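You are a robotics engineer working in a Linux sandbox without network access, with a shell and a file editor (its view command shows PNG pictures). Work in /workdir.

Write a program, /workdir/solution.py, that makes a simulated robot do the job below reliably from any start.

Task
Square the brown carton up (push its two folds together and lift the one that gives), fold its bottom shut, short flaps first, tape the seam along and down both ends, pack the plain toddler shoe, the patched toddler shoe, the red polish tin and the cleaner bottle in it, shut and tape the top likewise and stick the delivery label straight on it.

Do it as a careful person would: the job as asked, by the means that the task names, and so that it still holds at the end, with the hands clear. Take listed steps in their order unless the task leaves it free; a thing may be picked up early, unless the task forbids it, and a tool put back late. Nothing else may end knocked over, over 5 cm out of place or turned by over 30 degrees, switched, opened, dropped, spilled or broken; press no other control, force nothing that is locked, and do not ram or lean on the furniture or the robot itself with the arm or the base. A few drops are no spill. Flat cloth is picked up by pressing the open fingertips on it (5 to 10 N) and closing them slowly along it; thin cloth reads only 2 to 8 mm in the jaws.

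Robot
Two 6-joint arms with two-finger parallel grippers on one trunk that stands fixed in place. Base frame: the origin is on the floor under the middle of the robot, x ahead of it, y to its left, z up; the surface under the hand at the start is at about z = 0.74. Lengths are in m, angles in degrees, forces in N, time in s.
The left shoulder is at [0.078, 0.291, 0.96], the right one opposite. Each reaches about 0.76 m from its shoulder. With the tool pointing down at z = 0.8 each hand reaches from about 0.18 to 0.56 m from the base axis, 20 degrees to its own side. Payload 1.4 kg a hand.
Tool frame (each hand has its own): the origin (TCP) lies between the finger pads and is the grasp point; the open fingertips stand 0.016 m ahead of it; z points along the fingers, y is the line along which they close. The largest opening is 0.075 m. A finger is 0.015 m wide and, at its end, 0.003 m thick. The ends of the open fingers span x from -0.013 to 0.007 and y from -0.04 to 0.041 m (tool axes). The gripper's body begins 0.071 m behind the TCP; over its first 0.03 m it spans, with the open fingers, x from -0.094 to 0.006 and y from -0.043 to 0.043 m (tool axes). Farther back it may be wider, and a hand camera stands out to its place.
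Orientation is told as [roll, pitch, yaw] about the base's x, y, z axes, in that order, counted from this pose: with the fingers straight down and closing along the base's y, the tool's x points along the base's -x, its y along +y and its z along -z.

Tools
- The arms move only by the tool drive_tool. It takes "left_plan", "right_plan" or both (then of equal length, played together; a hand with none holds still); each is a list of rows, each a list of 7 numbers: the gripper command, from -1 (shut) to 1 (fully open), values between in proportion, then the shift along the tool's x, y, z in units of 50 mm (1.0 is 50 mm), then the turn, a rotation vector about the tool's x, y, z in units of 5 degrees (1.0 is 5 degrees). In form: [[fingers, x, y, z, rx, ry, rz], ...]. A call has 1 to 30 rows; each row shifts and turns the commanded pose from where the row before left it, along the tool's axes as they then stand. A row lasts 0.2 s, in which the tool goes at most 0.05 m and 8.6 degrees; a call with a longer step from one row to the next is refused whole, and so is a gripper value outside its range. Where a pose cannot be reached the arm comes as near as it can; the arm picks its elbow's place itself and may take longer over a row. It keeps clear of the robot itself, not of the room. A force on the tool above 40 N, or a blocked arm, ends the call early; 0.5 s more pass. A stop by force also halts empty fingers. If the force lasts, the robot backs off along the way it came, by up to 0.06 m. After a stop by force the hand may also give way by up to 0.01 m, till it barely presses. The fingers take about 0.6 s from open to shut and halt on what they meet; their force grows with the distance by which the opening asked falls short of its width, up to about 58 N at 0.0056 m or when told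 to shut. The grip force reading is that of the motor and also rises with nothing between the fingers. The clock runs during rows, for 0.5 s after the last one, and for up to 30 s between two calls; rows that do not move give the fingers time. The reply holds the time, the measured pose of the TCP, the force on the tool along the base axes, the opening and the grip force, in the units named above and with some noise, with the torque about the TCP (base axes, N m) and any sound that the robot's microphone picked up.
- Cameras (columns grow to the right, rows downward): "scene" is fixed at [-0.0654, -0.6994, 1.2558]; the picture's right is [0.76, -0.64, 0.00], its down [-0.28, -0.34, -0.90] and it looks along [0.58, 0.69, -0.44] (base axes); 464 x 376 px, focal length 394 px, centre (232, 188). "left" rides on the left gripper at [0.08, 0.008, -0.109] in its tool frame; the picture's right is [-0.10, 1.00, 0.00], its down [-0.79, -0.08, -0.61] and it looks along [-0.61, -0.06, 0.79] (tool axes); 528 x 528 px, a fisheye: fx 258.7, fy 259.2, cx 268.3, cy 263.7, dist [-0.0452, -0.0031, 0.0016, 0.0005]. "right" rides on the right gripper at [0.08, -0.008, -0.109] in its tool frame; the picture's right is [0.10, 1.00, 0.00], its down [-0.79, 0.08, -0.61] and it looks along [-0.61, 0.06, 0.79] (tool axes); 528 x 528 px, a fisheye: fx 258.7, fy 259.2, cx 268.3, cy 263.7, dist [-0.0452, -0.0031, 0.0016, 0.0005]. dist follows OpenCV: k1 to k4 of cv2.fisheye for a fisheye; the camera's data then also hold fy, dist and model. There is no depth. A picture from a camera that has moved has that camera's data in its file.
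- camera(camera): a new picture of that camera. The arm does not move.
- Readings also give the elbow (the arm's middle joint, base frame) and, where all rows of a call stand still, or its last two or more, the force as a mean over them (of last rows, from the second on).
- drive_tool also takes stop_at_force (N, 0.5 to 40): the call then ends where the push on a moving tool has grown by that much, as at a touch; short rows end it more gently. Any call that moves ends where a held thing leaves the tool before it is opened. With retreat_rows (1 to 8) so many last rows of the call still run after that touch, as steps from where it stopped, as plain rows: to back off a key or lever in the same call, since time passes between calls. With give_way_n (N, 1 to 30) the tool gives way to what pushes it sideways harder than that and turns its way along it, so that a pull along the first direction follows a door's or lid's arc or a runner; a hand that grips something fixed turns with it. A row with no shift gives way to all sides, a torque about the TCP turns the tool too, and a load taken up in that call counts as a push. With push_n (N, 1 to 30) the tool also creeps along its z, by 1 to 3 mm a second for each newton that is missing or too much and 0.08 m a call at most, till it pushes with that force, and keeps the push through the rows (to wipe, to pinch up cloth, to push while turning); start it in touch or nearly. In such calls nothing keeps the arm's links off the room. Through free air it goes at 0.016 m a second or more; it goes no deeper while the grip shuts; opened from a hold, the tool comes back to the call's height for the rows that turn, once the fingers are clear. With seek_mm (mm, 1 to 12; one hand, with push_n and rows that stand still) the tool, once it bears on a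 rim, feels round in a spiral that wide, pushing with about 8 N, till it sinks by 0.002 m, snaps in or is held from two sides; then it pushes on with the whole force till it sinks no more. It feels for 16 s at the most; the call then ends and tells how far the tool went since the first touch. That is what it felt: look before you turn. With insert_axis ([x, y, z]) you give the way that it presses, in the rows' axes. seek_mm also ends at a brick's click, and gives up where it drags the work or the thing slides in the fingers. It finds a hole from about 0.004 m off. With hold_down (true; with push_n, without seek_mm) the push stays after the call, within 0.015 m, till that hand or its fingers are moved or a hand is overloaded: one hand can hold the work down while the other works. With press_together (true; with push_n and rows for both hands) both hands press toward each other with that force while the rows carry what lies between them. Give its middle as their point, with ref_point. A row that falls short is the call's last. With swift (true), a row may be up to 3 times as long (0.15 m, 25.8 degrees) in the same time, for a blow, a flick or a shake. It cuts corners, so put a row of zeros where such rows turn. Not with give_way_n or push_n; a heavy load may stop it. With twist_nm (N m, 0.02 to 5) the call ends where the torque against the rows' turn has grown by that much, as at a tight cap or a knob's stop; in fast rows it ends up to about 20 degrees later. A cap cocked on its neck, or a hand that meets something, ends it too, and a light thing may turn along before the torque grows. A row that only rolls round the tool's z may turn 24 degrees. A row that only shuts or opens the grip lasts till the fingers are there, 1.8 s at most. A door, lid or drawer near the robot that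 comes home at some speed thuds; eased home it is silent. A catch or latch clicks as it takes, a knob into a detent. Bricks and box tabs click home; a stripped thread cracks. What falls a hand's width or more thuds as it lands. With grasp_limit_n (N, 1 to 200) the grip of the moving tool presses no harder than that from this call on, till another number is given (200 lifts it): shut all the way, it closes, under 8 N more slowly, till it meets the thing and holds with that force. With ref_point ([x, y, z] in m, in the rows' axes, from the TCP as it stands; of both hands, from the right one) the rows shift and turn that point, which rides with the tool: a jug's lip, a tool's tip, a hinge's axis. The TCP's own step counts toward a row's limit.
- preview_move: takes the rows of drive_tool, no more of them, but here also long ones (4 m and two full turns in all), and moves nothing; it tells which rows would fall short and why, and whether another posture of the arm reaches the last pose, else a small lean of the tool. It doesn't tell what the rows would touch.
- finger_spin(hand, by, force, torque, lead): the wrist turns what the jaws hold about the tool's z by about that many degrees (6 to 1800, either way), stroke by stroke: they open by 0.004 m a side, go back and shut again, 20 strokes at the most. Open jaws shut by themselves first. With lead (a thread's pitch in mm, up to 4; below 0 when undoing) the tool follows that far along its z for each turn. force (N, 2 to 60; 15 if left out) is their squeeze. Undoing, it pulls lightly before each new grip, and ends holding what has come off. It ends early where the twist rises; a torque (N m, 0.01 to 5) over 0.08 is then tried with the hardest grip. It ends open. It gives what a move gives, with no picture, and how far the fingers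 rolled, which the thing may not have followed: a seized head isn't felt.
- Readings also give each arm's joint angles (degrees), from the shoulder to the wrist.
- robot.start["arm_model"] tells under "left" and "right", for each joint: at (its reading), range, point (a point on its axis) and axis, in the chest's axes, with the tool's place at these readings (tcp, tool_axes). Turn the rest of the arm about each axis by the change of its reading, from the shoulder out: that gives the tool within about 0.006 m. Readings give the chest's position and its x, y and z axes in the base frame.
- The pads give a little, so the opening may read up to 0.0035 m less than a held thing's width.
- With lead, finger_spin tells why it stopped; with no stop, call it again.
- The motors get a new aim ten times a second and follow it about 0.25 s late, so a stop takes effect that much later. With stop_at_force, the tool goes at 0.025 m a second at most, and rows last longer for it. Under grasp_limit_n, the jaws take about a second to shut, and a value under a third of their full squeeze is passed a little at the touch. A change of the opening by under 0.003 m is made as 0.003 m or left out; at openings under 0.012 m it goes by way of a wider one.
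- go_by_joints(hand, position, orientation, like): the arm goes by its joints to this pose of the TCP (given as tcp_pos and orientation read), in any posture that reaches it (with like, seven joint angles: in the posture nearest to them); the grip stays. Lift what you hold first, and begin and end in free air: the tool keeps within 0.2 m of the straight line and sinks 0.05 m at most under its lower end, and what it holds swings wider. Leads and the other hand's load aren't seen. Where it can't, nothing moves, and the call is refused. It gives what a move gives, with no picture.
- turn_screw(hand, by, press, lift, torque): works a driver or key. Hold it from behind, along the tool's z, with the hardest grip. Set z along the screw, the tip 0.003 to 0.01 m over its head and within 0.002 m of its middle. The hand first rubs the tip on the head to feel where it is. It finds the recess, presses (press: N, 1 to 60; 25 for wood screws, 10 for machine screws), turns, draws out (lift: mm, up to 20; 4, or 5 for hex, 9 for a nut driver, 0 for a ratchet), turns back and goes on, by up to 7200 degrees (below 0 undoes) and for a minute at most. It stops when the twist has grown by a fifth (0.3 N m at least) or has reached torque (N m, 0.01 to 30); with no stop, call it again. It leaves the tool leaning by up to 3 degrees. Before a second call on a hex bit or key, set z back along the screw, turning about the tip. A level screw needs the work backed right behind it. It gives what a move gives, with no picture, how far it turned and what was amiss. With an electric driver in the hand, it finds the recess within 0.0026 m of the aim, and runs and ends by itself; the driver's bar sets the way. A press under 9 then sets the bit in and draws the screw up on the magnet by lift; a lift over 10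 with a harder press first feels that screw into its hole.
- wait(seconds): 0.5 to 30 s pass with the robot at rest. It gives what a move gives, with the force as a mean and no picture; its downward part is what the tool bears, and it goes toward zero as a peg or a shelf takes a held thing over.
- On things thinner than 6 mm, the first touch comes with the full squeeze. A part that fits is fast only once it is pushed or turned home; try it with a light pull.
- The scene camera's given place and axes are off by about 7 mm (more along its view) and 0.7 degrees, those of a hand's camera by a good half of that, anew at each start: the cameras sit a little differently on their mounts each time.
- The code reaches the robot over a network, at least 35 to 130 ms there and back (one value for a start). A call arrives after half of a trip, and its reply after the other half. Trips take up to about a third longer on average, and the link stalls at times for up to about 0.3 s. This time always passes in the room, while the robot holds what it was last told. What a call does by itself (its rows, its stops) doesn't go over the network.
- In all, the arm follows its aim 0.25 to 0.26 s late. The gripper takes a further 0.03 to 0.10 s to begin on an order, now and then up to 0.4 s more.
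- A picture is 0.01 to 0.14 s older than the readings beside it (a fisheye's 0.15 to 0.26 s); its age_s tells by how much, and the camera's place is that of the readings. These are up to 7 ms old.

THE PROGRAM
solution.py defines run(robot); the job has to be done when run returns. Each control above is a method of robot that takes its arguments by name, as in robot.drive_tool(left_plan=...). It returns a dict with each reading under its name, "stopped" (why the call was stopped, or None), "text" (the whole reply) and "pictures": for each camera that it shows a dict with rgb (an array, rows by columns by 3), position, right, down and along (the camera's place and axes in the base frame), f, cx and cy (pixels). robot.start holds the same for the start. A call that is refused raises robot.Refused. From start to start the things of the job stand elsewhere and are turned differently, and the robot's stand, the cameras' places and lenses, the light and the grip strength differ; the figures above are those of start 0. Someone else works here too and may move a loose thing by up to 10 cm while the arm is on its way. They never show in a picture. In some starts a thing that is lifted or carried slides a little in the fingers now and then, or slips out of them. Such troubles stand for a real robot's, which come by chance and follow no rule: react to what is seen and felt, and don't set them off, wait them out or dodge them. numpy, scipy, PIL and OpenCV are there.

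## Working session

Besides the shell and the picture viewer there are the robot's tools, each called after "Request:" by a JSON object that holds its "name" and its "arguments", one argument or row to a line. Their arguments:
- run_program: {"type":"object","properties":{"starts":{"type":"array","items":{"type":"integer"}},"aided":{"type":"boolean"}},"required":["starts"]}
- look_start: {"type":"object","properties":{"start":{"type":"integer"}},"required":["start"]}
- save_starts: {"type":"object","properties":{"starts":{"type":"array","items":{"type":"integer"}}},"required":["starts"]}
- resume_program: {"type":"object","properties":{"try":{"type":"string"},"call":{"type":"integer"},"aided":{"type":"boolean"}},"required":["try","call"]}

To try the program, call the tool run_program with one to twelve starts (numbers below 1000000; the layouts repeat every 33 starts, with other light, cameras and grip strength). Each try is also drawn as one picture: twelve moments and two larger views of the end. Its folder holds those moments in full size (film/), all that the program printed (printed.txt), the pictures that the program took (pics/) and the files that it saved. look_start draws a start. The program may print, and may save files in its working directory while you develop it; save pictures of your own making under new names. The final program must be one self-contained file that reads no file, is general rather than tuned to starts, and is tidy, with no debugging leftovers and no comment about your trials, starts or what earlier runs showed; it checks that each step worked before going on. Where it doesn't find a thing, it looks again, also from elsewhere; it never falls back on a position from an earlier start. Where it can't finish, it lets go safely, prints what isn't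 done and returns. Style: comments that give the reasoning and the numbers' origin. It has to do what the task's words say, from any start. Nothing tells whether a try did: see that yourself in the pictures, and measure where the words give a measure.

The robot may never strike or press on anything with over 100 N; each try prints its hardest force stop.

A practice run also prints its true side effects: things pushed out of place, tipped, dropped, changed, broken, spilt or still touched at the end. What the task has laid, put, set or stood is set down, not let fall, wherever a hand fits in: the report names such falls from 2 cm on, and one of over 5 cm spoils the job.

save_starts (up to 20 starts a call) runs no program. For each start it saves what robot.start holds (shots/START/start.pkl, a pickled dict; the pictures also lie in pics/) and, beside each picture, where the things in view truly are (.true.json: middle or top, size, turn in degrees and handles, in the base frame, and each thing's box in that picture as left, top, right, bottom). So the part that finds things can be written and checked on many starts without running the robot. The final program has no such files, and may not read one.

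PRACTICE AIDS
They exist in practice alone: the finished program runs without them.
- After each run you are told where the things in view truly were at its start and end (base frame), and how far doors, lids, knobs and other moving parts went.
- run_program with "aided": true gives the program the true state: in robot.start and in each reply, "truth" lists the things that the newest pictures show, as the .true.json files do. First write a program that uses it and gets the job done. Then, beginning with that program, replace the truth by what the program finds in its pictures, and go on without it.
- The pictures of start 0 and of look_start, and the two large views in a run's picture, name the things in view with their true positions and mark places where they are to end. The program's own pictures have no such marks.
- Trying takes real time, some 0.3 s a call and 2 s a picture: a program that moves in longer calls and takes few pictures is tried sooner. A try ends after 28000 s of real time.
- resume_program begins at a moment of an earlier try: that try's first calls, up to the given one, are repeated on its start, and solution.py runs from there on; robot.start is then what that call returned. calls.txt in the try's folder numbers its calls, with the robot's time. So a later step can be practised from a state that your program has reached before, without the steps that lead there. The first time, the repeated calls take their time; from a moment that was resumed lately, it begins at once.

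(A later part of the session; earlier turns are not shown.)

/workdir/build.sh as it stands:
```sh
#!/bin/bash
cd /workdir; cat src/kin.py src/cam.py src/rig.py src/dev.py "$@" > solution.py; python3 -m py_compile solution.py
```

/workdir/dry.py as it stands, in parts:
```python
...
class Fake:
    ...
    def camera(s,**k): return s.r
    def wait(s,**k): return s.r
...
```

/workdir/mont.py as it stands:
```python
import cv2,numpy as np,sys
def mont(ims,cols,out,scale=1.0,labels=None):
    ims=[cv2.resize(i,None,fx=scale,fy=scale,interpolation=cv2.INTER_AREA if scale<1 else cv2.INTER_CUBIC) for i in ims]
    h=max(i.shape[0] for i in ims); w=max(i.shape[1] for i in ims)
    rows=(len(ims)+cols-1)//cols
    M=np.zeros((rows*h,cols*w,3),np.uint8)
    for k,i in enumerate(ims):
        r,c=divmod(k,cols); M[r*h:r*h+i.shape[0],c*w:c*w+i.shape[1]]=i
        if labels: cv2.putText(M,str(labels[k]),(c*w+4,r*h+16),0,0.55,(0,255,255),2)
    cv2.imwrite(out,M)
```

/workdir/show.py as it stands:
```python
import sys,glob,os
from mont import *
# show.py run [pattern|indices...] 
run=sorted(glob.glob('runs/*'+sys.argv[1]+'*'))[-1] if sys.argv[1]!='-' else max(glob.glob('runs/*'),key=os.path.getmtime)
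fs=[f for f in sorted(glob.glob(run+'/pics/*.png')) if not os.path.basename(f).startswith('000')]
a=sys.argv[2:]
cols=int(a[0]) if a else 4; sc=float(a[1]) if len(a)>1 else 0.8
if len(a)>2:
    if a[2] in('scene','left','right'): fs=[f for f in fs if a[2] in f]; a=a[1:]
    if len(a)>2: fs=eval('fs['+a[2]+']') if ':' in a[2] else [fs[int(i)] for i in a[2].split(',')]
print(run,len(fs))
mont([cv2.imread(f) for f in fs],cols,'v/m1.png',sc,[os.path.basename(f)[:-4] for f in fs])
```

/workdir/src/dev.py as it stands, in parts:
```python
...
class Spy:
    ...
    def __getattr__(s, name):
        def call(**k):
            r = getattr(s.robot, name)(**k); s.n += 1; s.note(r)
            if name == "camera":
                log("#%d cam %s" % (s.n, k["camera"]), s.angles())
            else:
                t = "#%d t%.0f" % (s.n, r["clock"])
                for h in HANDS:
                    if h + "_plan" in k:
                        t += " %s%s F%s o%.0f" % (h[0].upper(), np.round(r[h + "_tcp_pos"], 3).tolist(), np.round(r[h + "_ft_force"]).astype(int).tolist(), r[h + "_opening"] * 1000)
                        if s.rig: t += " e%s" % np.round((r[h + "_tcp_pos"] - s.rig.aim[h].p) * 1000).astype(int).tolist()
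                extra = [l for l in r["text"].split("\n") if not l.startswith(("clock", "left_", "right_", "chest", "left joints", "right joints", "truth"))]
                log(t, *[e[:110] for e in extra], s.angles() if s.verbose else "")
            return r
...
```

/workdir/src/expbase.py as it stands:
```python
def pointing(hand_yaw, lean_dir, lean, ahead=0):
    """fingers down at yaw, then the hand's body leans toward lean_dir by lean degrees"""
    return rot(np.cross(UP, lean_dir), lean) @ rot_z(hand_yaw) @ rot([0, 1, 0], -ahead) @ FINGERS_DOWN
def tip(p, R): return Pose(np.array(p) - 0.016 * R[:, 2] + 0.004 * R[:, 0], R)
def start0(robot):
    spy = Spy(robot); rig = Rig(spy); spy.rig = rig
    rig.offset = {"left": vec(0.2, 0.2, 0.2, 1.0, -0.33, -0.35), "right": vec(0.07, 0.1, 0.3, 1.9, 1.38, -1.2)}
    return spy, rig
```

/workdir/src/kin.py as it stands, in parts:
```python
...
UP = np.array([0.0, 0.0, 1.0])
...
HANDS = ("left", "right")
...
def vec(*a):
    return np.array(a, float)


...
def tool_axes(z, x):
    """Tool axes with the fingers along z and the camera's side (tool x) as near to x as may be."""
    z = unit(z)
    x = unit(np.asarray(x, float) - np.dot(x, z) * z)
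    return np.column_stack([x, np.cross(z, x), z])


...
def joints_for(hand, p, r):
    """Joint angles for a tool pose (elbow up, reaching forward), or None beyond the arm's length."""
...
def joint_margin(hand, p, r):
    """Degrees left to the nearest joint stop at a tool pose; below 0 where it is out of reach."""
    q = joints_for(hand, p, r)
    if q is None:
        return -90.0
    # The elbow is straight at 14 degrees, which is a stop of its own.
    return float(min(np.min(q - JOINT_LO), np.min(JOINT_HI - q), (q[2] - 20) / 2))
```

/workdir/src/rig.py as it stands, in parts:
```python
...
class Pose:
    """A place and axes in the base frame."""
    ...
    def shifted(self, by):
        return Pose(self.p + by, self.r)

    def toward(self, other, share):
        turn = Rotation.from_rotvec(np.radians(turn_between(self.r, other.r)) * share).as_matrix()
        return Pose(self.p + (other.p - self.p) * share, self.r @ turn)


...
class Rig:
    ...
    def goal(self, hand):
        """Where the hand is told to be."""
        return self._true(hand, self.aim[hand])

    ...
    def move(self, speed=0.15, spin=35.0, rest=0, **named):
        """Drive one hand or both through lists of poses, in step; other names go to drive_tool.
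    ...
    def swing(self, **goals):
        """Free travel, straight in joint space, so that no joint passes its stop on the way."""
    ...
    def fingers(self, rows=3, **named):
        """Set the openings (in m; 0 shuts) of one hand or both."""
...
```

Request:
{"name": "resume_program", "arguments": {
  "try": "011_start0",
  "call": 28,
  "aided": true
}}

```text
start 0: the program crashed; ended at 31 s after 4 calls; force stops 0; side effects: none; picture: runs/013_start0/film.png
truly, at the start (base frame, m): plain toddler shoe middle [0.385, 0.166, 0.761], turned -88.0 degrees; brown carton inside top [0.426, -0.129, 0.828], turned -95.0 degrees; patched toddler shoe middle [0.385, 0.074, 0.761], turned -91.0 degrees; red polish tin middle [0.431, 0.267, 0.752], turned 167.0 degrees; cleaner bottle middle [0.687, 0.007, 0.784], turned 69.0 degrees; delivery label middle [0.565, 0.185, 0.815], turned -90.0 degrees; brown carton left bottom flap middle [0.384, -0.089, 0.749], turned to 0.0 degrees (shut 90.0, open 0.0); brown carton front bottom flap middle [0.377, -0.124, 0.742], turned to 0.0 degrees (shut 90.0, open 0.0); brown carton left wall middle [0.479, -0.098, 0.749], turned to 2.0 degrees (shut 90.0, open 0.0); brown carton back bottom flap middle [0.361, -0.293, 0.752], turned to 0.0 degrees (shut 90.0, open 0.0); brown carton right bottom flap middle [0.362, -0.328, 0.745], turned to -0.0 degrees (shut 90.0, open 0.0); label feeder middle [0.591, 0.185, 0.777], turned -90.0 degrees; brown carton back wall middle [0.459, -0.302, 0.752], turned to 178.0 degrees (shut 90.0, open 0.0); brown carton left top flap middle [0.573, -0.107, 0.749], turned to 0.0 degrees (shut 90.0, open 0.0); brown carton right wall middle [0.456, -0.337, 0.745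], turned to 2.0 degrees (shut 90.0, open 0.0); brown carton front top flap middle [0.574, -0.142, 0.742], turned to 0.0 degrees (shut 90.0, open 0.0)
truly, at the end (base frame, m): plain toddler shoe middle [0.385, 0.166, 0.761], turned -88.0 degrees; brown carton inside top [0.431, -0.117, 0.828], turned -94.0 degrees; patched toddler shoe middle [0.385, 0.074, 0.761], turned -91.0 degrees; red polish tin middle [0.431, 0.267, 0.752], turned 167.0 degrees; cleaner bottle middle [0.687, 0.007, 0.784], turned 69.0 degrees; delivery label middle [0.565, 0.185, 0.815], turned -90.0 degrees; brown carton left wall middle [0.483, -0.081, 0.77], turned to 16.7 degrees (shut 90.0, open 0.0); brown carton left bottom flap middle [0.388, -0.075, 0.77], turned to 0.0 degrees (shut 90.0, open 0.0); brown carton left top flap middle [0.578, -0.087, 0.77], turned to -0.0 degrees (shut 90.0, open 0.0); brown carton back wall middle [0.469, -0.282, 0.794], turned to 163.3 degrees (shut 90.0, open 0.0); brown carton right wall middle [0.467, -0.322, 0.766], turned to 16.7 degrees (shut 90.0, open 0.0); brown carton front bottom flap middle [0.382, -0.113, 0.742], turned to 0.1 degrees (shut 90.0, open 0.0); brown carton back bottom flap middle [0.371, -0.276, 0.794], turned to 0.1 degrees (shut 90.0, open 0.0); brown carton back top flap middle [0.568, -0.289, 0.794], turned to 0.0 degrees (shut 90.0, open 0.0); brown carton right bottom flap middle [0.372, -0.315, 0.766], turned to -0.2 degrees (shut 90.0, open 0.0); brown carton right top flap middle [0.562, -0.328, 0.766], turned to -0.1 degrees (shut 90.0, open 0.0)
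truly, parts that move: brown carton left bottom flap turns from 90 (shut) to 0 (open) degrees: 0 at the start, 0 to 0 on the way, 0 at the end; brown carton front bottom flap turns from 90 (shut) to 0 (open) degrees: 0 at the start, 0 to 0.1 on the way, 0.1 at the end; brown carton left wall turns from 90 (shut) to 0 (open) degrees: 2 at the start, 2 to 74.4 on the way, 16.7 at the end; brown carton back bottom flap turns from 90 (shut) to 0 (open) degrees: 0 at the start, 0 to 0.1 on the way, 0.1 at the end; brown carton right bottom flap turns from 90 (shut) to 0 (open) degrees: -0 at the start, -0.2 to -0 on the way, -0.2 at the end; brown carton back wall turns from 90 (shut) to 0 (open) degrees: 178 at the start, 105.6 to 178 on the way, 163.3 at the end; brown carton left top flap turns from 90 (shut) to 0 (open) degrees: 0 at the start, 0 to 0 on the way, -0 at the end; brown carton right wall turns from 90 (shut) to 0 (open) degrees: 2 at the start, 2 to 74.4 on the way, 16.7 at the end
Traceback (most recent call last):
  File "solution.py", line 354, in run
    rig.move(speed=0.05, right=R.shifted(d * e))
    ~~~~~~~~^^^^^^^^^^^^^^^^^^^^^^^^^^^^^^^^^^^^
  File "solution.py", line 256, in move
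    aims[h] = [self._read(h, s) for s in steps]
               ~~~~~~~~~~^^^^^^
  File "solution.py", line 219, in _read
    raise Trouble(f"the {hand} hand cannot reach {np.round(true.p, 3)} {q}")
<run_path>.Trouble: the right hand cannot reach [ 0.447 -0.427  0.913] [-29.8954  53.9127  48.6865  88.0294  52.055  -26.34  ]
```

```bash
cd /workdir; d=$(ls -td runs/* | head -1); echo $d; cat $d/log.txt; cat $d/calls.txt | tail -12
```

```text
runs/013_start0
#1 t27 R[0.466, -0.283, 0.918] F[0, 0, 1] o0 e[0, 2, 2]  lew=63.2 riw=63.2
#2 t28 R[0.464, -0.31, 0.919] F[-1, 2, 0] o0 e[0, 6, 3]  lew=45.4 riw=45.4
#3 t29 R[0.462, -0.341, 0.917] F[-2, 2, -1] o0 e[1, 5, 2]  lew=41.1 riw=41.1
#4 t31 R[0.46, -0.381, 0.917] F[-4, 4, -1] o0 e[1, 5, 2]  lew=16.7 riw=16.7
21 17.0 s drive_tool
22 18.5 s drive_tool
23 18.5 s camera
24 20.1 s drive_tool
25 21.9 s drive_tool
26 21.9 s camera
27 23.7 s drive_tool
28 25.5 s drive_tool
29 26.6 s drive_tool
30 28.0 s drive_tool
31 29.4 s drive_tool
32 30.9 s drive_tool
```

```bash
cd /workdir; cat >> src/expbase.py <<'E'
def cs(a): return math.cos(math.radians(a)), math.sin(math.radians(a))
def carton_frame(spy):
    c = spy.truth["brown carton"]; e = vec(*cs(c["yaw"]), 0); f = np.cross(UP, e)
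    mid = vec(c["centre"][0], c["centre"][1], 0.74)
    return mid, e, f
E
cat > src/exp.py <<'E'
def run(robot):
    spy, rig = start0(robot)
    rig.grip = {h: -1.0 for h in HANDS}
    e = vec(*cs(-94), 0); f = np.cross(UP, e)
    mid = vec(0.480, -0.121, 0.74); A = mid - 0.12 * e; B = mid + 0.12 * e
    def on_wall(a, r=0.15, off=0.0):
        c, s = cs(a); d = e * c + UP * s; n = e * s - UP * c
        return tip(B + r * d + (0.004 + off) * n, pointing(-5, e, np.interp(a, [20, 75, 120], [45, 45, 30]), 25))
    rig.move(speed=0.05, left=tip(A - 0.006 * e - 0.003 * UP, pointing(-5, -e, 45, 15)), right=on_wall(80))
    for top in (90, 105):
        rig.move(speed=0.05, right=[on_wall(a) for a in np.linspace(80, top, 4)])
        spy.camera(camera="scene")
        for a in (80, 70, 60, 50, 40):
            rig.move(speed=0.05, right=on_wall(a), rest=2)
        spy.wait(seconds=5)
        spy.camera(camera="scene")
        rig.move(speed=0.05, right=[on_wall(a) for a in np.linspace(40, 80, 4)])
    rig.move(speed=0.05, right=[on_wall(a) for a in np.linspace(80, 95, 4)])
    L = rig.goal("left")
    rig.move(speed=0.08, left=[L.shifted(0.02 * UP - 0.02 * e), L.shifted(0.2 * UP - 0.2 * e)])
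    spy.camera(camera="scene"); spy.camera(camera="left")
    for a in (105, 120, 135):
        rig.move(speed=0.05, right=on_wall(a), rest=2)
    spy.camera(camera="scene"); spy.camera(camera="left")
    for a in (120, 105, 90, 80, 70, 60, 50):
        rig.move(speed=0.05, right=on_wall(a), rest=2)
    spy.camera(camera="scene")
E
./build.sh src/expbase.py src/exp.py
python3 - <<'E'
s=open('/workdir/src/dev.py').read()
s=s.replace('''            else:
                t = "#%d t%.0f"''','''            else:
                if name == "wait": k = {"left_plan": 1, "right_plan": 1}
                t = "#%d t%.0f"''')
open('/workdir/src/dev.py','w').write(s)
E
./build.sh src/expbase.py src/exp.py
```

```text
(no output)
```

Request:
{"name": "resume_program", "arguments": {
  "try": "011_start0",
  "call": 28,
  "aided": true
}}

```text
start 0: the program ran to its end; ended at 86 s after 38 calls; force stops 0; side effects: none; picture: runs/014_start0/film.png
truly, at the start (base frame, m): plain toddler shoe middle [0.385, 0.166, 0.761], turned -88.0 degrees; brown carton inside top [0.426, -0.129, 0.828], turned -95.0 degrees; patched toddler shoe middle [0.385, 0.074, 0.761], turned -91.0 degrees; red polish tin middle [0.431, 0.267, 0.752], turned 167.0 degrees; cleaner bottle middle [0.687, 0.007, 0.784], turned 69.0 degrees; delivery label middle [0.565, 0.185, 0.815], turned -90.0 degrees; brown carton left bottom flap middle [0.384, -0.089, 0.749], turned to 0.0 degrees (shut 90.0, open 0.0); brown carton front bottom flap middle [0.377, -0.124, 0.742], turned to 0.0 degrees (shut 90.0, open 0.0); brown carton left wall middle [0.479, -0.098, 0.749], turned to 2.0 degrees (shut 90.0, open 0.0); brown carton back bottom flap middle [0.361, -0.293, 0.752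], turned to 0.0 degrees (shut 90.0, open 0.0); brown carton right bottom flap middle [0.362, -0.328, 0.745], turned to -0.0 degrees (shut 90.0, open 0.0); label feeder middle [0.591, 0.185, 0.777], turned -90.0 degrees; brown carton back wall middle [0.459, -0.302, 0.752], turned to 178.0 degrees (shut 90.0, open 0.0); brown carton left top flap middle [0.573, -0.107, 0.749], turned to 0.0 degrees (shut 90.0, open 0.0); brown carton right wall middle [0.456, -0.337, 0.745], turned to 2.0 degrees (shut 90.0, open 0.0); brown carton front top flap middle [0.574, -0.142, 0.742], turned to 0.0 degrees (shut 90.0, open 0.0)
truly, at the end (base frame, m): plain toddler shoe middle [0.385, 0.166, 0.761], turned -88.0 degrees; brown carton inside top [0.441, -0.002, 0.856], turned -102.0 degrees; patched toddler shoe middle [0.385, 0.075, 0.761], turned -91.0 degrees; red polish tin middle [0.431, 0.267, 0.752], turned 167.0 degrees; cleaner bottle middle [0.687, 0.007, 0.784], turned 69.0 degrees; delivery label middle [0.561, 0.192, 0.815], turned -94.0 degrees; brown carton right wall middle [0.451, -0.187, 0.756], turned to 24.3 degrees (shut 90.0, open 0.0); brown carton right top flap middle [0.544, -0.207, 0.757], turned to 1.1 degrees (shut 90.0, open 0.0); label feeder middle [0.587, 0.19, 0.777], turned -94.0 degrees; brown carton back wall middle [0.458, -0.155, 0.804], turned to 155.7 degrees (shut 90.0, open 0.0); brown carton back top flap middle [0.555, -0.176, 0.804], turned to 0.2 degrees (shut 90.0, open 0.0); brown carton left wall middle [0.5, 0.041, 0.82], turned to 24.3 degrees (shut 90.0, open 0.0); brown carton left bottom flap middle [0.408, 0.061, 0.82], turned to -0.0 degrees (shut 90.0, open 0.0); red tape gun middle [0.469, -0.541, 0.769], turned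 10.0 degrees; brown carton right bottom flap middle [0.359, -0.167, 0.756], turned to 0.2 degrees (shut 90.0, open 0.0); brown carton back bottom flap middle [0.362, -0.135, 0.804], turned to 0.1 degrees (shut 90.0, open 0.0)
truly, parts that move: brown carton left bottom flap turns from 90 (shut) to 0 (open) degrees: 0 at the start, 0 to 0 on the way, -0 at the end; brown carton front bottom flap turns from 90 (shut) to 0 (open) degrees: 0 at the start, 0 to 0 on the way, -0 at the end; brown carton left wall turns from 90 (shut) to 0 (open) degrees: 2 at the start, 2 to 94.5 on the way, 24.3 at the end; brown carton back bottom flap turns from 90 (shut) to 0 (open) degrees: 0 at the start, 0 to 0.1 on the way, 0.1 at the end; brown carton right bottom flap turns from 90 (shut) to 0 (open) degrees: -0 at the start, -0 to 0.2 on the way, 0.2 at the end; brown carton back wall turns from 90 (shut) to 0 (open) degrees: 178 at the start, 85.5 to 178 on the way, 155.7 at the end; brown carton left top flap turns from 90 (shut) to 0 (open) degrees: 0 at the start, 0 to 0.1 on the way, 0.1 at the end; brown carton right wall turns from 90 (shut) to 0 (open) degrees: 2 at the start, 2 to 94.5 on the way, 24.3 at the end
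```

```bash
cd /workdir; d=$(ls -td runs/* | head -1); echo $d; cat $d/log.txt
```

```text
runs/014_start0
#1 t27 L[0.485, 0.01, 0.754] F[-6, 14, 15] o0 e[-3, -5, 3] R[0.468, -0.275, 0.904] F[4, -3, 0] o0 e[2, 3, 1]  lew=73.2 riw=73.2 C[0.481, -0.115, 0.756] y-93 t6
#2 t28 R[0.47, -0.246, 0.912] F[4, -4, 1] o0 e[2, 4, 5]  lew=83.2 riw=83.2 C[0.482, -0.115, 0.762] y-93 t8
#3 cam scene  lew=83.2 riw=83.2 C[0.482, -0.115, 0.762] y-93 t8
#4 t30 R[0.468, -0.274, 0.907] F[-1, 1, 1] o0 e[2, 3, 4]  lew=69.3 riw=69.3 C[0.482, -0.114, 0.761] y-93 t8
#5 t31 R[0.465, -0.299, 0.897] F[-2, 0, 0] o0 e[1, 4, 2]  lew=56.2 riw=56.2 C[0.48, -0.114, 0.761] y-93 t9
#6 t33 R[0.463, -0.322, 0.885] F[-3, 2, 0] o0 e[0, 6, 2]  lew=48.9 riw=48.9 C[0.481, -0.115, 0.759] y-93 t8
#7 t34 R[0.462, -0.342, 0.869] F[-3, 2, 0] o0 e[1, 6, 2]  lew=48.4 riw=48.4 C[0.481, -0.116, 0.749] y-93 t3
#8 t36 R[0.461, -0.359, 0.848] F[-4, 2, 0] o0 e[0, 8, 0]  lew=45.6 riw=45.6 C[0.481, -0.117, 0.742] y-93 t0
#9 t41 L[0.485, 0.009, 0.754] F[-2, 10, 12] o0 e[-3, -7, 3] R[0.461, -0.359, 0.848] F[-2, 2, 1] o0 e[1, 8, 0]  lew=45.6 riw=45.6 C[0.481, -0.117, 0.742] y-93 t0
#10 cam scene  lew=45.6 riw=45.6 C[0.481, -0.117, 0.742] y-93 t0
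#11 t44 R[0.466, -0.274, 0.907] F[3, -4, -1] o0 e[0, 3, 4]  lew=66.6 riw=66.6 C[0.482, -0.116, 0.765] y-93 t11
#12 t46 R[0.471, -0.205, 0.908] F[-2, 0, -1] o0 e[0, 4, 4]  lew=56.9 riw=56.9 C[0.487, -0.097, 0.814] y-91 t37
#13 cam scene  lew=53 riw=53 C[0.487, -0.097, 0.814] y-91 t37
#14 t49 R[0.466, -0.273, 0.907] F[-1, 0, 1] o0 e[0, 4, 4]  lew=44.9 riw=44.8 C[0.482, -0.111, 0.786] y-93 t22
#15 t50 R[0.464, -0.3, 0.899] F[-3, 2, -1] o0 e[0, 3, 4]  lew=44.9 riw=44.9 C[0.481, -0.114, 0.776] y-93 t17
#16 t52 R[0.462, -0.323, 0.885] F[-3, 3, 0] o0 e[-1, 4, 2]  lew=45.1 riw=45.1 C[0.48, -0.116, 0.763] y-94 t10
#17 t53 R[0.463, -0.343, 0.868] F[2, -1, 0] o0 e[1, 5, 1]  lew=45.1 riw=45.1 C[0.481, -0.118, 0.753] y-94 t5
#18 t55 R[0.46, -0.361, 0.848] F[-1, 1, 1] o0 e[0, 6, 0]  lew=45.2 riw=45.2 C[0.48, -0.118, 0.742] y-94 t0
#19 t60 L[0.486, 0.008, 0.754] F[-3, 11, 11] o0 e[-2, -7, 3] R[0.46, -0.361, 0.848] F[-2, 2, 0] o0 e[0, 6, 0]  lew=45.2 riw=45.2 C[0.48, -0.118, 0.742] y-94 t0
#20 cam scene  lew=45.2 riw=45.2 C[0.48, -0.118, 0.742] y-94 t0
#21 t63 R[0.466, -0.274, 0.904] F[2, -2, -1] o0 e[0, 3, 0]  lew=78.8 riw=78.8 C[0.48, -0.119, 0.75] y-94 t3
#22 t65 R[0.47, -0.233, 0.912] F[1, -2, -1] o0 e[2, 3, 5]  lew=94.5 riw=94.5 C[0.481, -0.119, 0.753] y-93 t5
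#23 t69 L[0.5, 0.21, 0.939] F[-3, -1, -2] o0 e[-1, -7, -10]  lew=57.5 riw=57.5 C[0.484, -0.018, 0.764] y-99 t9
#24 cam scene  lew=57.5 riw=57.5 C[0.484, -0.018, 0.764] y-99 t9
#25 cam left  lew=57.5 riw=57.5 C[0.484, -0.018, 0.764] y-99 t9
#26 t71 R[0.47, -0.205, 0.909] F[-1, 0, 0] o0 e[0, 4, 5]  lew=57.2 riw=57.2 C[0.489, 0.011, 0.763] y-100 t9
#27 t72 R[0.472, -0.165, 0.899] F[-5, -1, -1] o0 e[-1, 5, 9]  lew=67.9 riw=67.9 C[0.49, 0.017, 0.761] y-101 t9
#28 t74 R[0.474, -0.134, 0.877] F[0, -3, 2] o0 e[-1, 3, 9]  lew=78.1 riw=78.1 C[0.49, 0.017, 0.76] y-101 t9
#29 cam scene  lew=78.1 riw=78.1 C[0.49, 0.017, 0.76] y-101 t9
#30 cam left  lew=78.1 riw=78.1 C[0.49, 0.017, 0.76] y-101 t9
#31 t76 R[0.472, -0.164, 0.895] F[1, 1, -2] o0 e[-2, 6, 4]  lew=60.9 riw=60.9 C[0.493, 0.017, 0.77] y-99 t10
#32 t78 R[0.469, -0.203, 0.91] F[4, 0, 0] o0 e[-1, 6, 6]  lew=53.4 riw=53.4 C[0.493, 0.017, 0.764] y-100 t9
#33 t80 R[0.467, -0.243, 0.913] F[-4, 2, 0] o0 e[-1, 7, 6]  lew=24.4 ritf=1.1 riw=24.4 C[0.494, 0.009, 0.772] y-102 t15
#34 t81 R[0.466, -0.272, 0.908] F[-2, 1, 0] o0 e[0, 6, 5]  lew=24.3 ritf=1.1 riw=24.3 C[0.494, 0.009, 0.772] y-102 t15
#35 t83 R[0.465, -0.297, 0.899] F[-2, 2, 0] o0 e[1, 6, 4]  lew=24.3 ritf=1.1 riw=24.3 C[0.494, 0.009, 0.772] y-102 t15
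#36 t85 R[0.463, -0.32, 0.886] F[-2, 2, 1] o0 e[0, 8, 3]  lew=24.3 ritf=1.1 riw=24.3 C[0.494, 0.009, 0.772] y-102 t15
#37 t86 R[0.461, -0.341, 0.871] F[-2, 2, 0] o0 e[0, 8, 4]  lew=24.3 ritf=1.1 riw=24.3 C[0.494, 0.009, 0.772] y-102 t15
#38 cam scene  lew=24.3 ritf=1.1 riw=24.3
```

```bash
cd /workdir; python3 show.py - 3 1.0 scene
```

```text
runs/014_start0 7
```

View /workdir/v/m1.png

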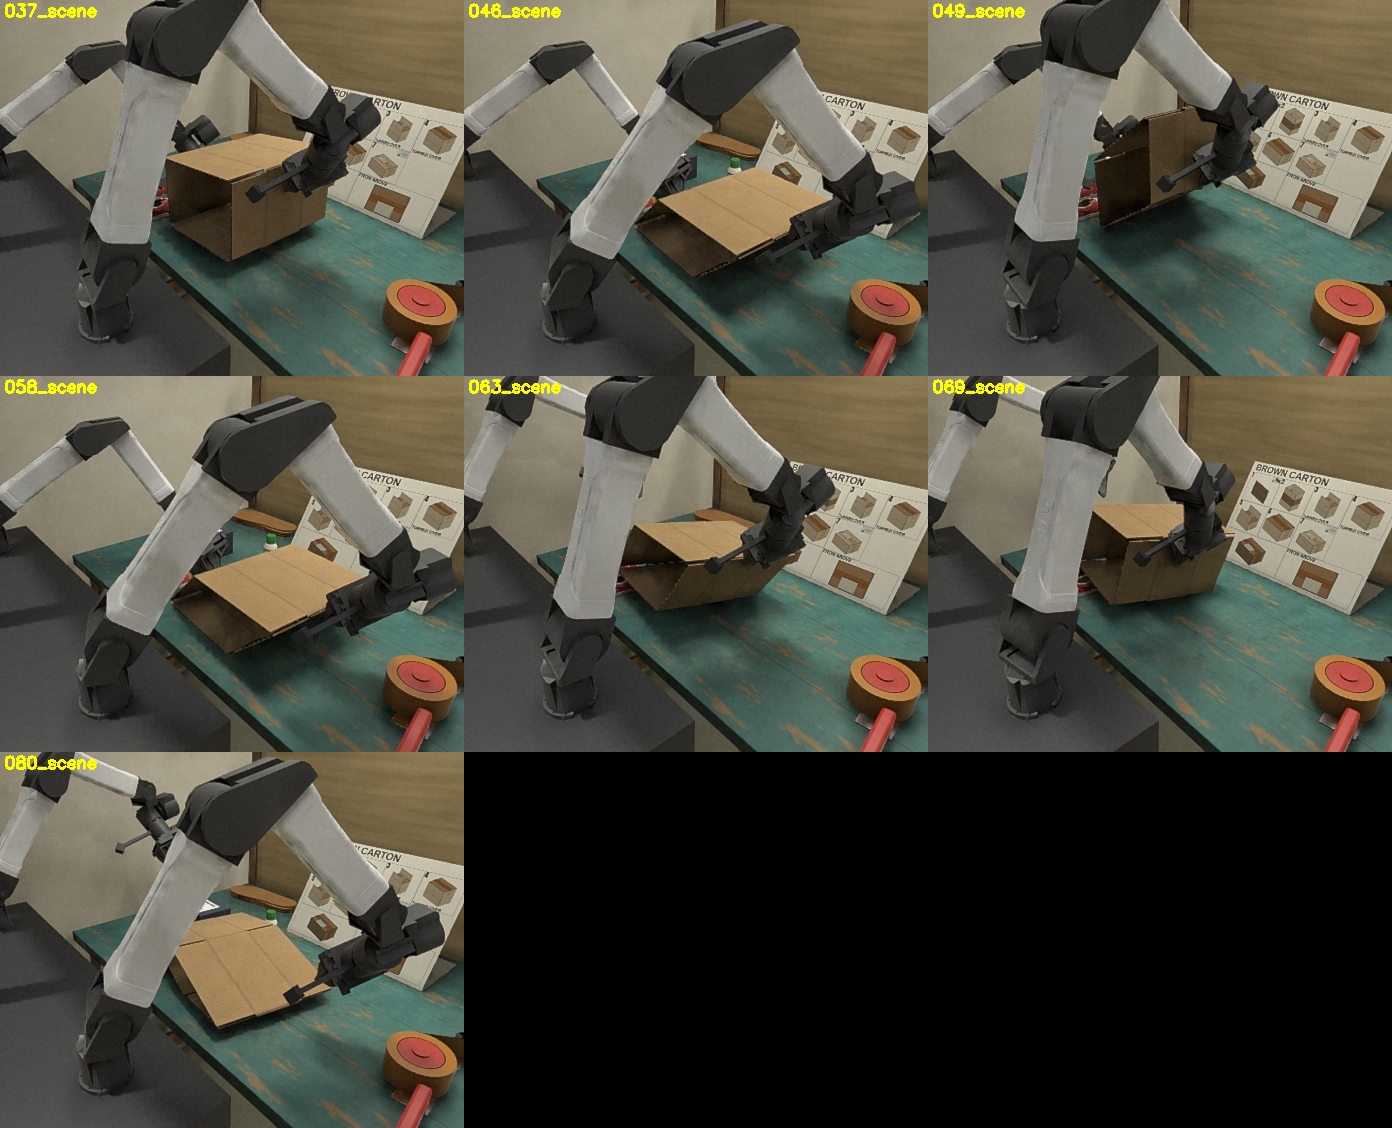

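```bash
cd /workdir; python3 show.py 005 5 0.6
```

```text
runs/005_start0 16
```

View /workdir/v/m1.png

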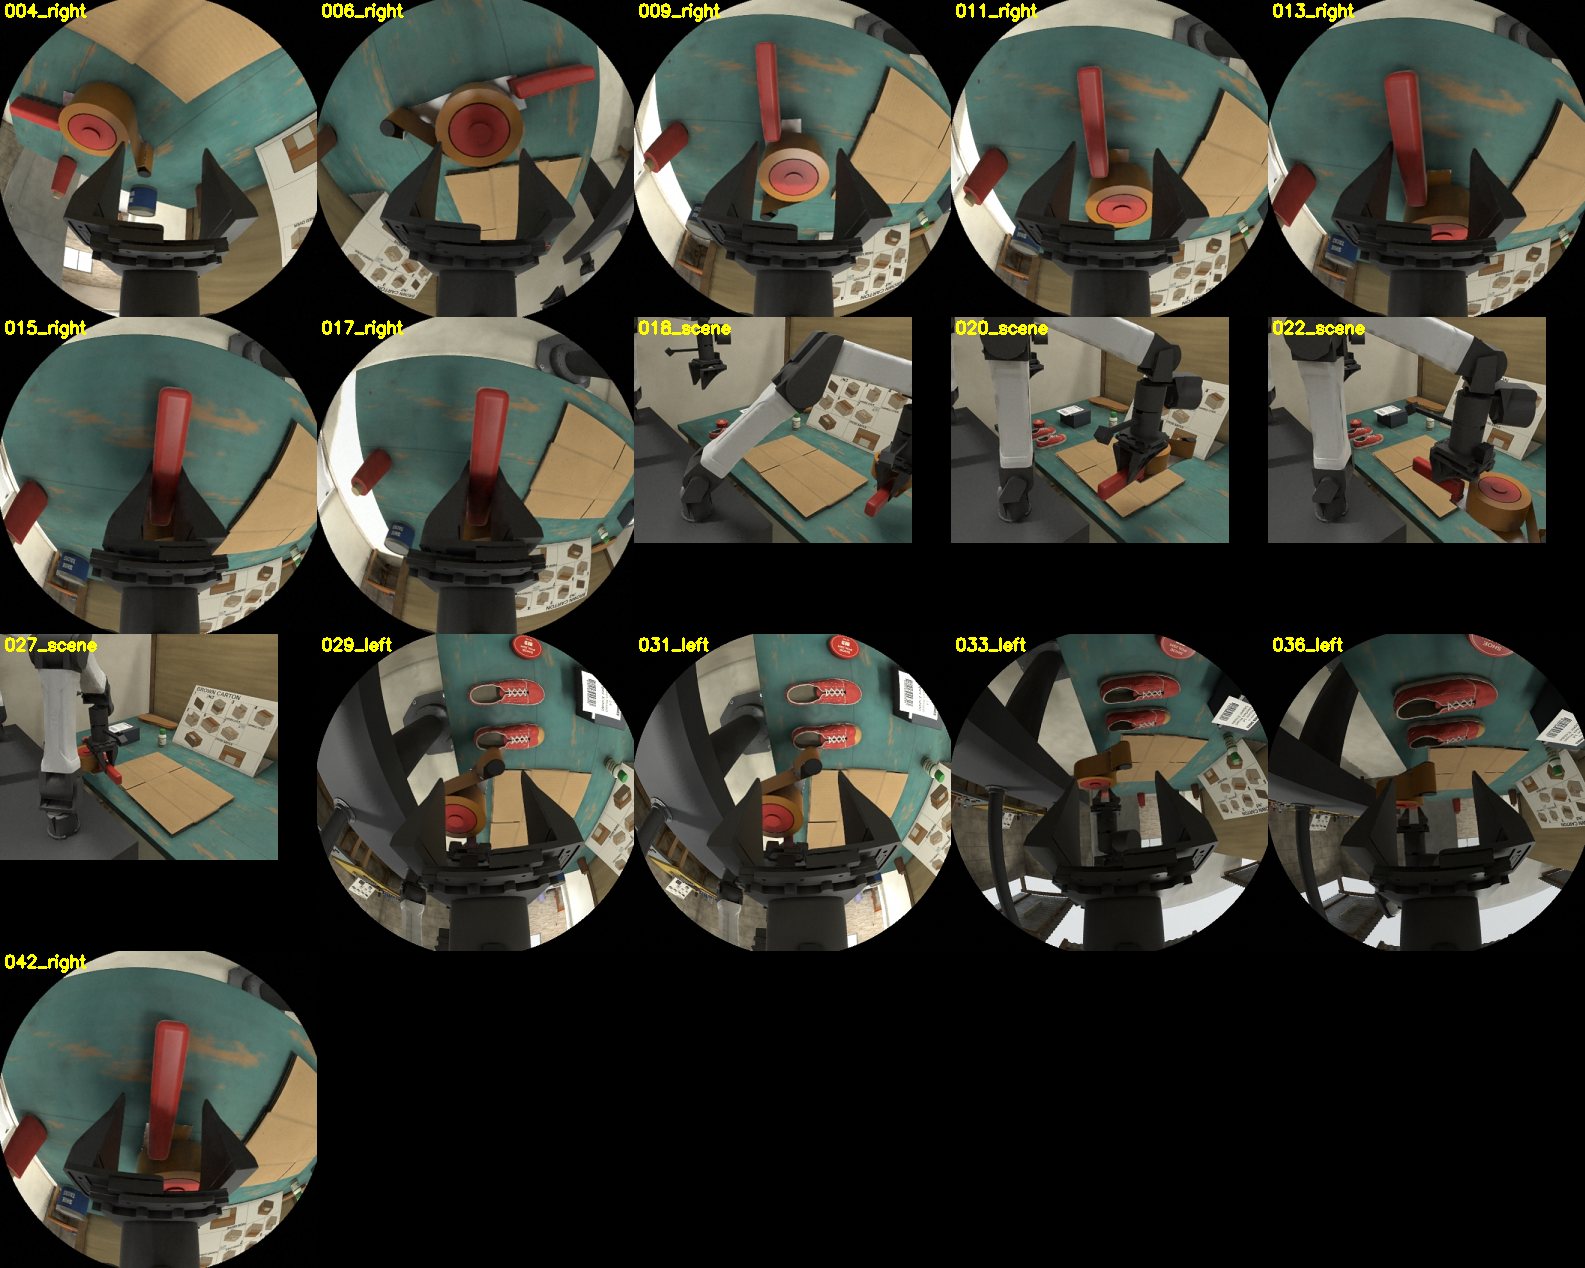

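```bash
cd /workdir; python3 - <<'E'
import cv2,glob,numpy as np
a=cv2.imread('runs/005_start0/pics/027_scene.png')[70:235,275:464]
a=cv2.resize(a,None,fx=5,fy=5,interpolation=cv2.INTER_CUBIC)
b=cv2.imread('runs/005_start0/pics/006_right.png')[90:300,80:480]
b=cv2.resize(b,None,fx=2.4,fy=2.4,interpolation=cv2.INTER_CUBIC)
b=np.clip((b/255.)**0.6*255,0,255).astype('uint8')
c=cv2.imread('runs/005_start0/pics/029_left.png')[170:380,170:370]
c=cv2.resize(c,None,fx=3.9,fy=3.9,interpolation=cv2.INTER_CUBIC); c=np.clip((c/255.)**0.6*255,0,255).astype('uint8')
W=np.zeros((830+510,1750,3),'uint8'); W[:a.shape[0],:a.shape[1]]=a; W[830:830+b.shape[0],:b.shape[1]]=b; W[:c.shape[0],960:960+c.shape[1]]=c
cv2.imwrite('v/m2.png',W)
E
```

```text
(no output)
```

View /workdir/v/m2.png

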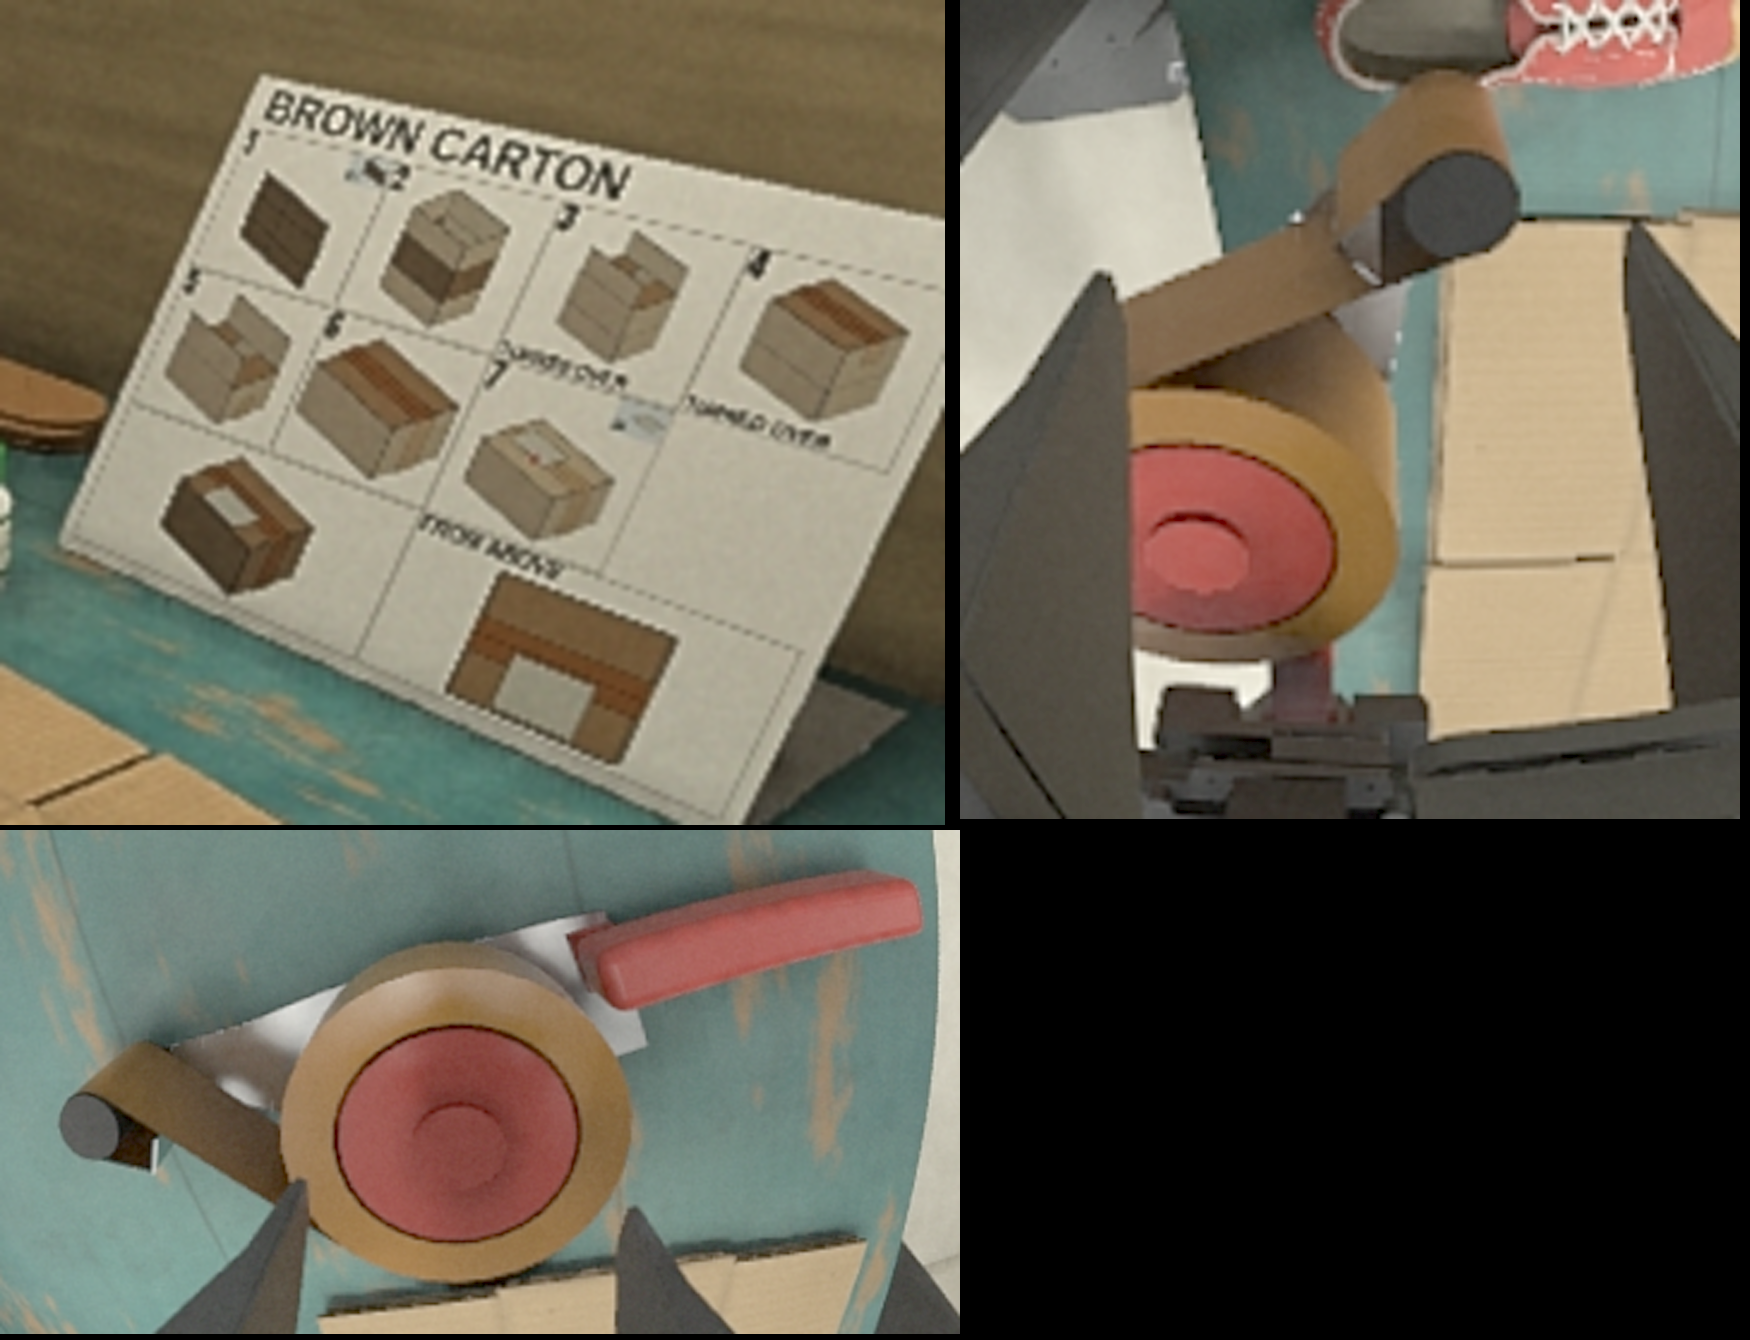

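```bash
cd /workdir; cat > reach.py <<'E'
exec(open('/workdir/src/kin.py').read()); exec(open('/workdir/src/cam.py').read()); exec(open('/workdir/src/rig.py').read())
np.set_printoptions(precision=3, suppress=True, linewidth=200)
def cs(a): return math.cos(math.radians(a)), math.sin(math.radians(a))
E
python3 - <<'E'
exec(open('/workdir/reach.py').read())
e = vec(*cs(-94), 0); f = np.cross(UP, e); mid = vec(0.480, -0.121, 0.74); A = mid - 0.12 * e
P=A+0.205*e-0.1405*f+0.054*UP
for sx in (1,-1):
  for pitch in (20,30,45,60):
    R=tool_axes(f*cs(pitch)[0]-UP*cs(pitch)[1], sx*e)
    for d in (-0.04,0.015): print(sx,pitch,d,joints_for('right',P+d*f,R), joint_margin('right',P+d*f,R))
  for pitch in (60,75,90):
    R=tool_axes(f*cs(pitch)[0]-UP*cs(pitch)[1], sx*e)
    for p in ((.45,-.2,1.03),(.4,-.15,1.03),(.4,-.1,1.05)): print(sx,pitch,p,joints_for('right',vec(*p),R))
E
```

```text
1 20 -0.04 [ 63.323  47.563 166.569 -80.779 150.118 -50.697] 7.220654961778436
1 20 0.015 [ 49.224  50.087 161.544 -90.334 138.823 -65.412] -2.333556767114189
1 30 -0.04 [ 59.838  30.314 166.232 -53.915 141.014 -44.494] 8.768183854917595
1 30 0.015 [ 46.619  33.901 161.246 -62.846 132.02  -58.654] 13.75419033188146
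1 45 -0.04 [ 52.991  14.104 161.346 -24.03  126.368 -42.574] 13.654152344915786
1 45 0.015 [ 41.601  18.989 155.026 -28.994 120.346 -54.167] 19.973839915400703
1 60 -0.04 [ 45.435   8.637 153.036  -2.253 112.323 -44.668] 21.963700775699436
1 60 0.015 [ 36.145  14.969 144.876  -3.658 108.806 -53.855] 30.124126960820718
1 60 (0.45, -0.2, 1.03) [ 25.766   8.648  90.753  53.981 104.373 -63.651]
1 60 (0.4, -0.15, 1.03) [ 37.513   5.886  93.479  57.256 109.354 -52.528]
1 60 (0.4, -0.1, 1.05) [ 43.828  14.496  78.428  65.889 111.751 -46.288]
1 75 (0.45, -0.2, 1.03) [ 22.76   21.5    69.206  75.838  96.692 -64.03 ]
1 75 (0.4, -0.15, 1.03) [ 33.266  16.809  75.453  75.701  99.017 -53.687]
1 75 (0.4, -0.1, 1.05) [ 39.441  26.485  57.105  85.401 100.251 -47.549]
1 90 (0.45, -0.2, 1.03) [ 20.106  40.46   37.589 101.951  90.    -65.894]
1 90 (0.4, -0.15, 1.03) [ 29.474  31.084  53.175  95.741  90.    -56.526]
1 90 (0.4, -0.1, 1.05) None
-1 20 -0.04 [  44.521   91.649  176.97  -149.829  134.75   111.15 ] -61.82914703449961
-1 20 0.015 [  28.306   70.971  171.655 -129.328  120.146  102.203] -41.328070249843734
-1 30 -0.04 [  39.893   64.201  182.652 -118.152  126.9    115.689] -30.152159050150416
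-1 30 0.015 [ 25.931  45.953 174.496 -96.777 115.602 106.06 ] -8.776818797935235
-1 45 -0.04 [ 32.036   9.622 178.817 -47.4   114.582 117.223] -3.8174409393085966
-1 45 0.015 [ 21.764  14.989 168.81  -45.806 107.9   108.843] 6.189500432399569
-1 60 -0.04 [ 24.903  -3.131 167.393 -11.076 103.985 115.554] 2.4461711703593494
-1 60 0.015 [ 17.733   7.058 156.848 -12.112 100.669 109.045] 8.954890267997442
-1 60 (0.45, -0.2, 1.03) [ 11.511   0.529  99.892  50.492  97.684 103.515]
-1 60 (0.4, -0.15, 1.03) [ 23.779  -6.036 105.845  53.132 103.475 114.522]
-1 60 (0.4, -0.1, 1.05) [ 32.516   0.122  95.17   59.816 107.309 122.668]
-1 75 (0.45, -0.2, 1.03) [  9.75   13.657  79.663  72.092  93.527 103.299]
-1 75 (0.4, -0.15, 1.03) [ 20.361   5.865  88.793  71.625  96.129 113.623]
-1 75 (0.4, -0.1, 1.05) [ 28.422  11.822  77.145  78.289  97.977 121.53 ]
-1 90 (0.45, -0.2, 1.03) [  8.251  30.102  54.711  95.187  90.    102.251]
-1 90 (0.4, -0.15, 1.03) [ 17.48   19.62   69.998  90.381  90.    111.48 ]
-1 90 (0.4, -0.1, 1.05) [ 24.859  26.344  55.605  98.05   90.    118.859]
```

```bash
cd /workdir; cat > src/exp.py <<'E'
def run(robot):
    spy, rig = start0(robot)
    rig.grip = {h: -1.0 for h in HANDS}
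    e = vec(*cs(-94), 0); f = np.cross(UP, e); mid = vec(0.480, -0.121, 0.74); A = mid - 0.12 * e
    edge = A + 0.205 * e - 0.1405 * f + 0.054 * UP
    def R(pitch): return tool_axes(f * cs(pitch)[0] - UP * cs(pitch)[1], e)
    rig.move(left=rig.goal("left").shifted(0.2 * UP))
    rig.swing(left=Pose((0.35, 0.2, 1.0), pointing(-30, e, 0, 25)), right=Pose(edge - 0.04 * f + 0.1 * UP, R(45)))
    rig.fingers(right=0.05)
    rig.move(right=Pose(edge - 0.04 * f + 0.01 * UP, R(45)))
    spy.camera(camera="right"); spy.camera(camera="scene")
    rig.move(speed=0.05, right=[Pose(edge + 0.025 * f + 0.01 * UP, R(45)), Pose(edge + 0.035 * f + 0.035 * UP, R(45))])
    spy.camera(camera="right")
    rig.fingers(right=0)
    spy.camera(camera="right"); spy.camera(camera="scene")
    a, b = rig.goal("right"), Pose((0.40, -0.17, 1.035), R(70))
    for s in (0.25, 0.5, 0.75, 1.0):
        rig.move(speed=0.08, right=a.toward(b, s).shifted(0.03 * math.sin(s * math.pi) * f))
        spy.camera(camera="scene")
    spy.wait(seconds=3); spy.camera(camera="left")
    rig.move(speed=0.03, right=b.shifted(-0.035 * UP))
    spy.camera(camera="scene")
    rig.fingers(right=0.05)
    rig.move(speed=0.05, right=rig.goal("right") @ Pose((0, 0, -0.07)))
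    spy.camera(camera="scene"); spy.camera(camera="right"); spy.camera(camera="left")
E
./build.sh src/expbase.py src/exp.py
```

```text
(no output)
```

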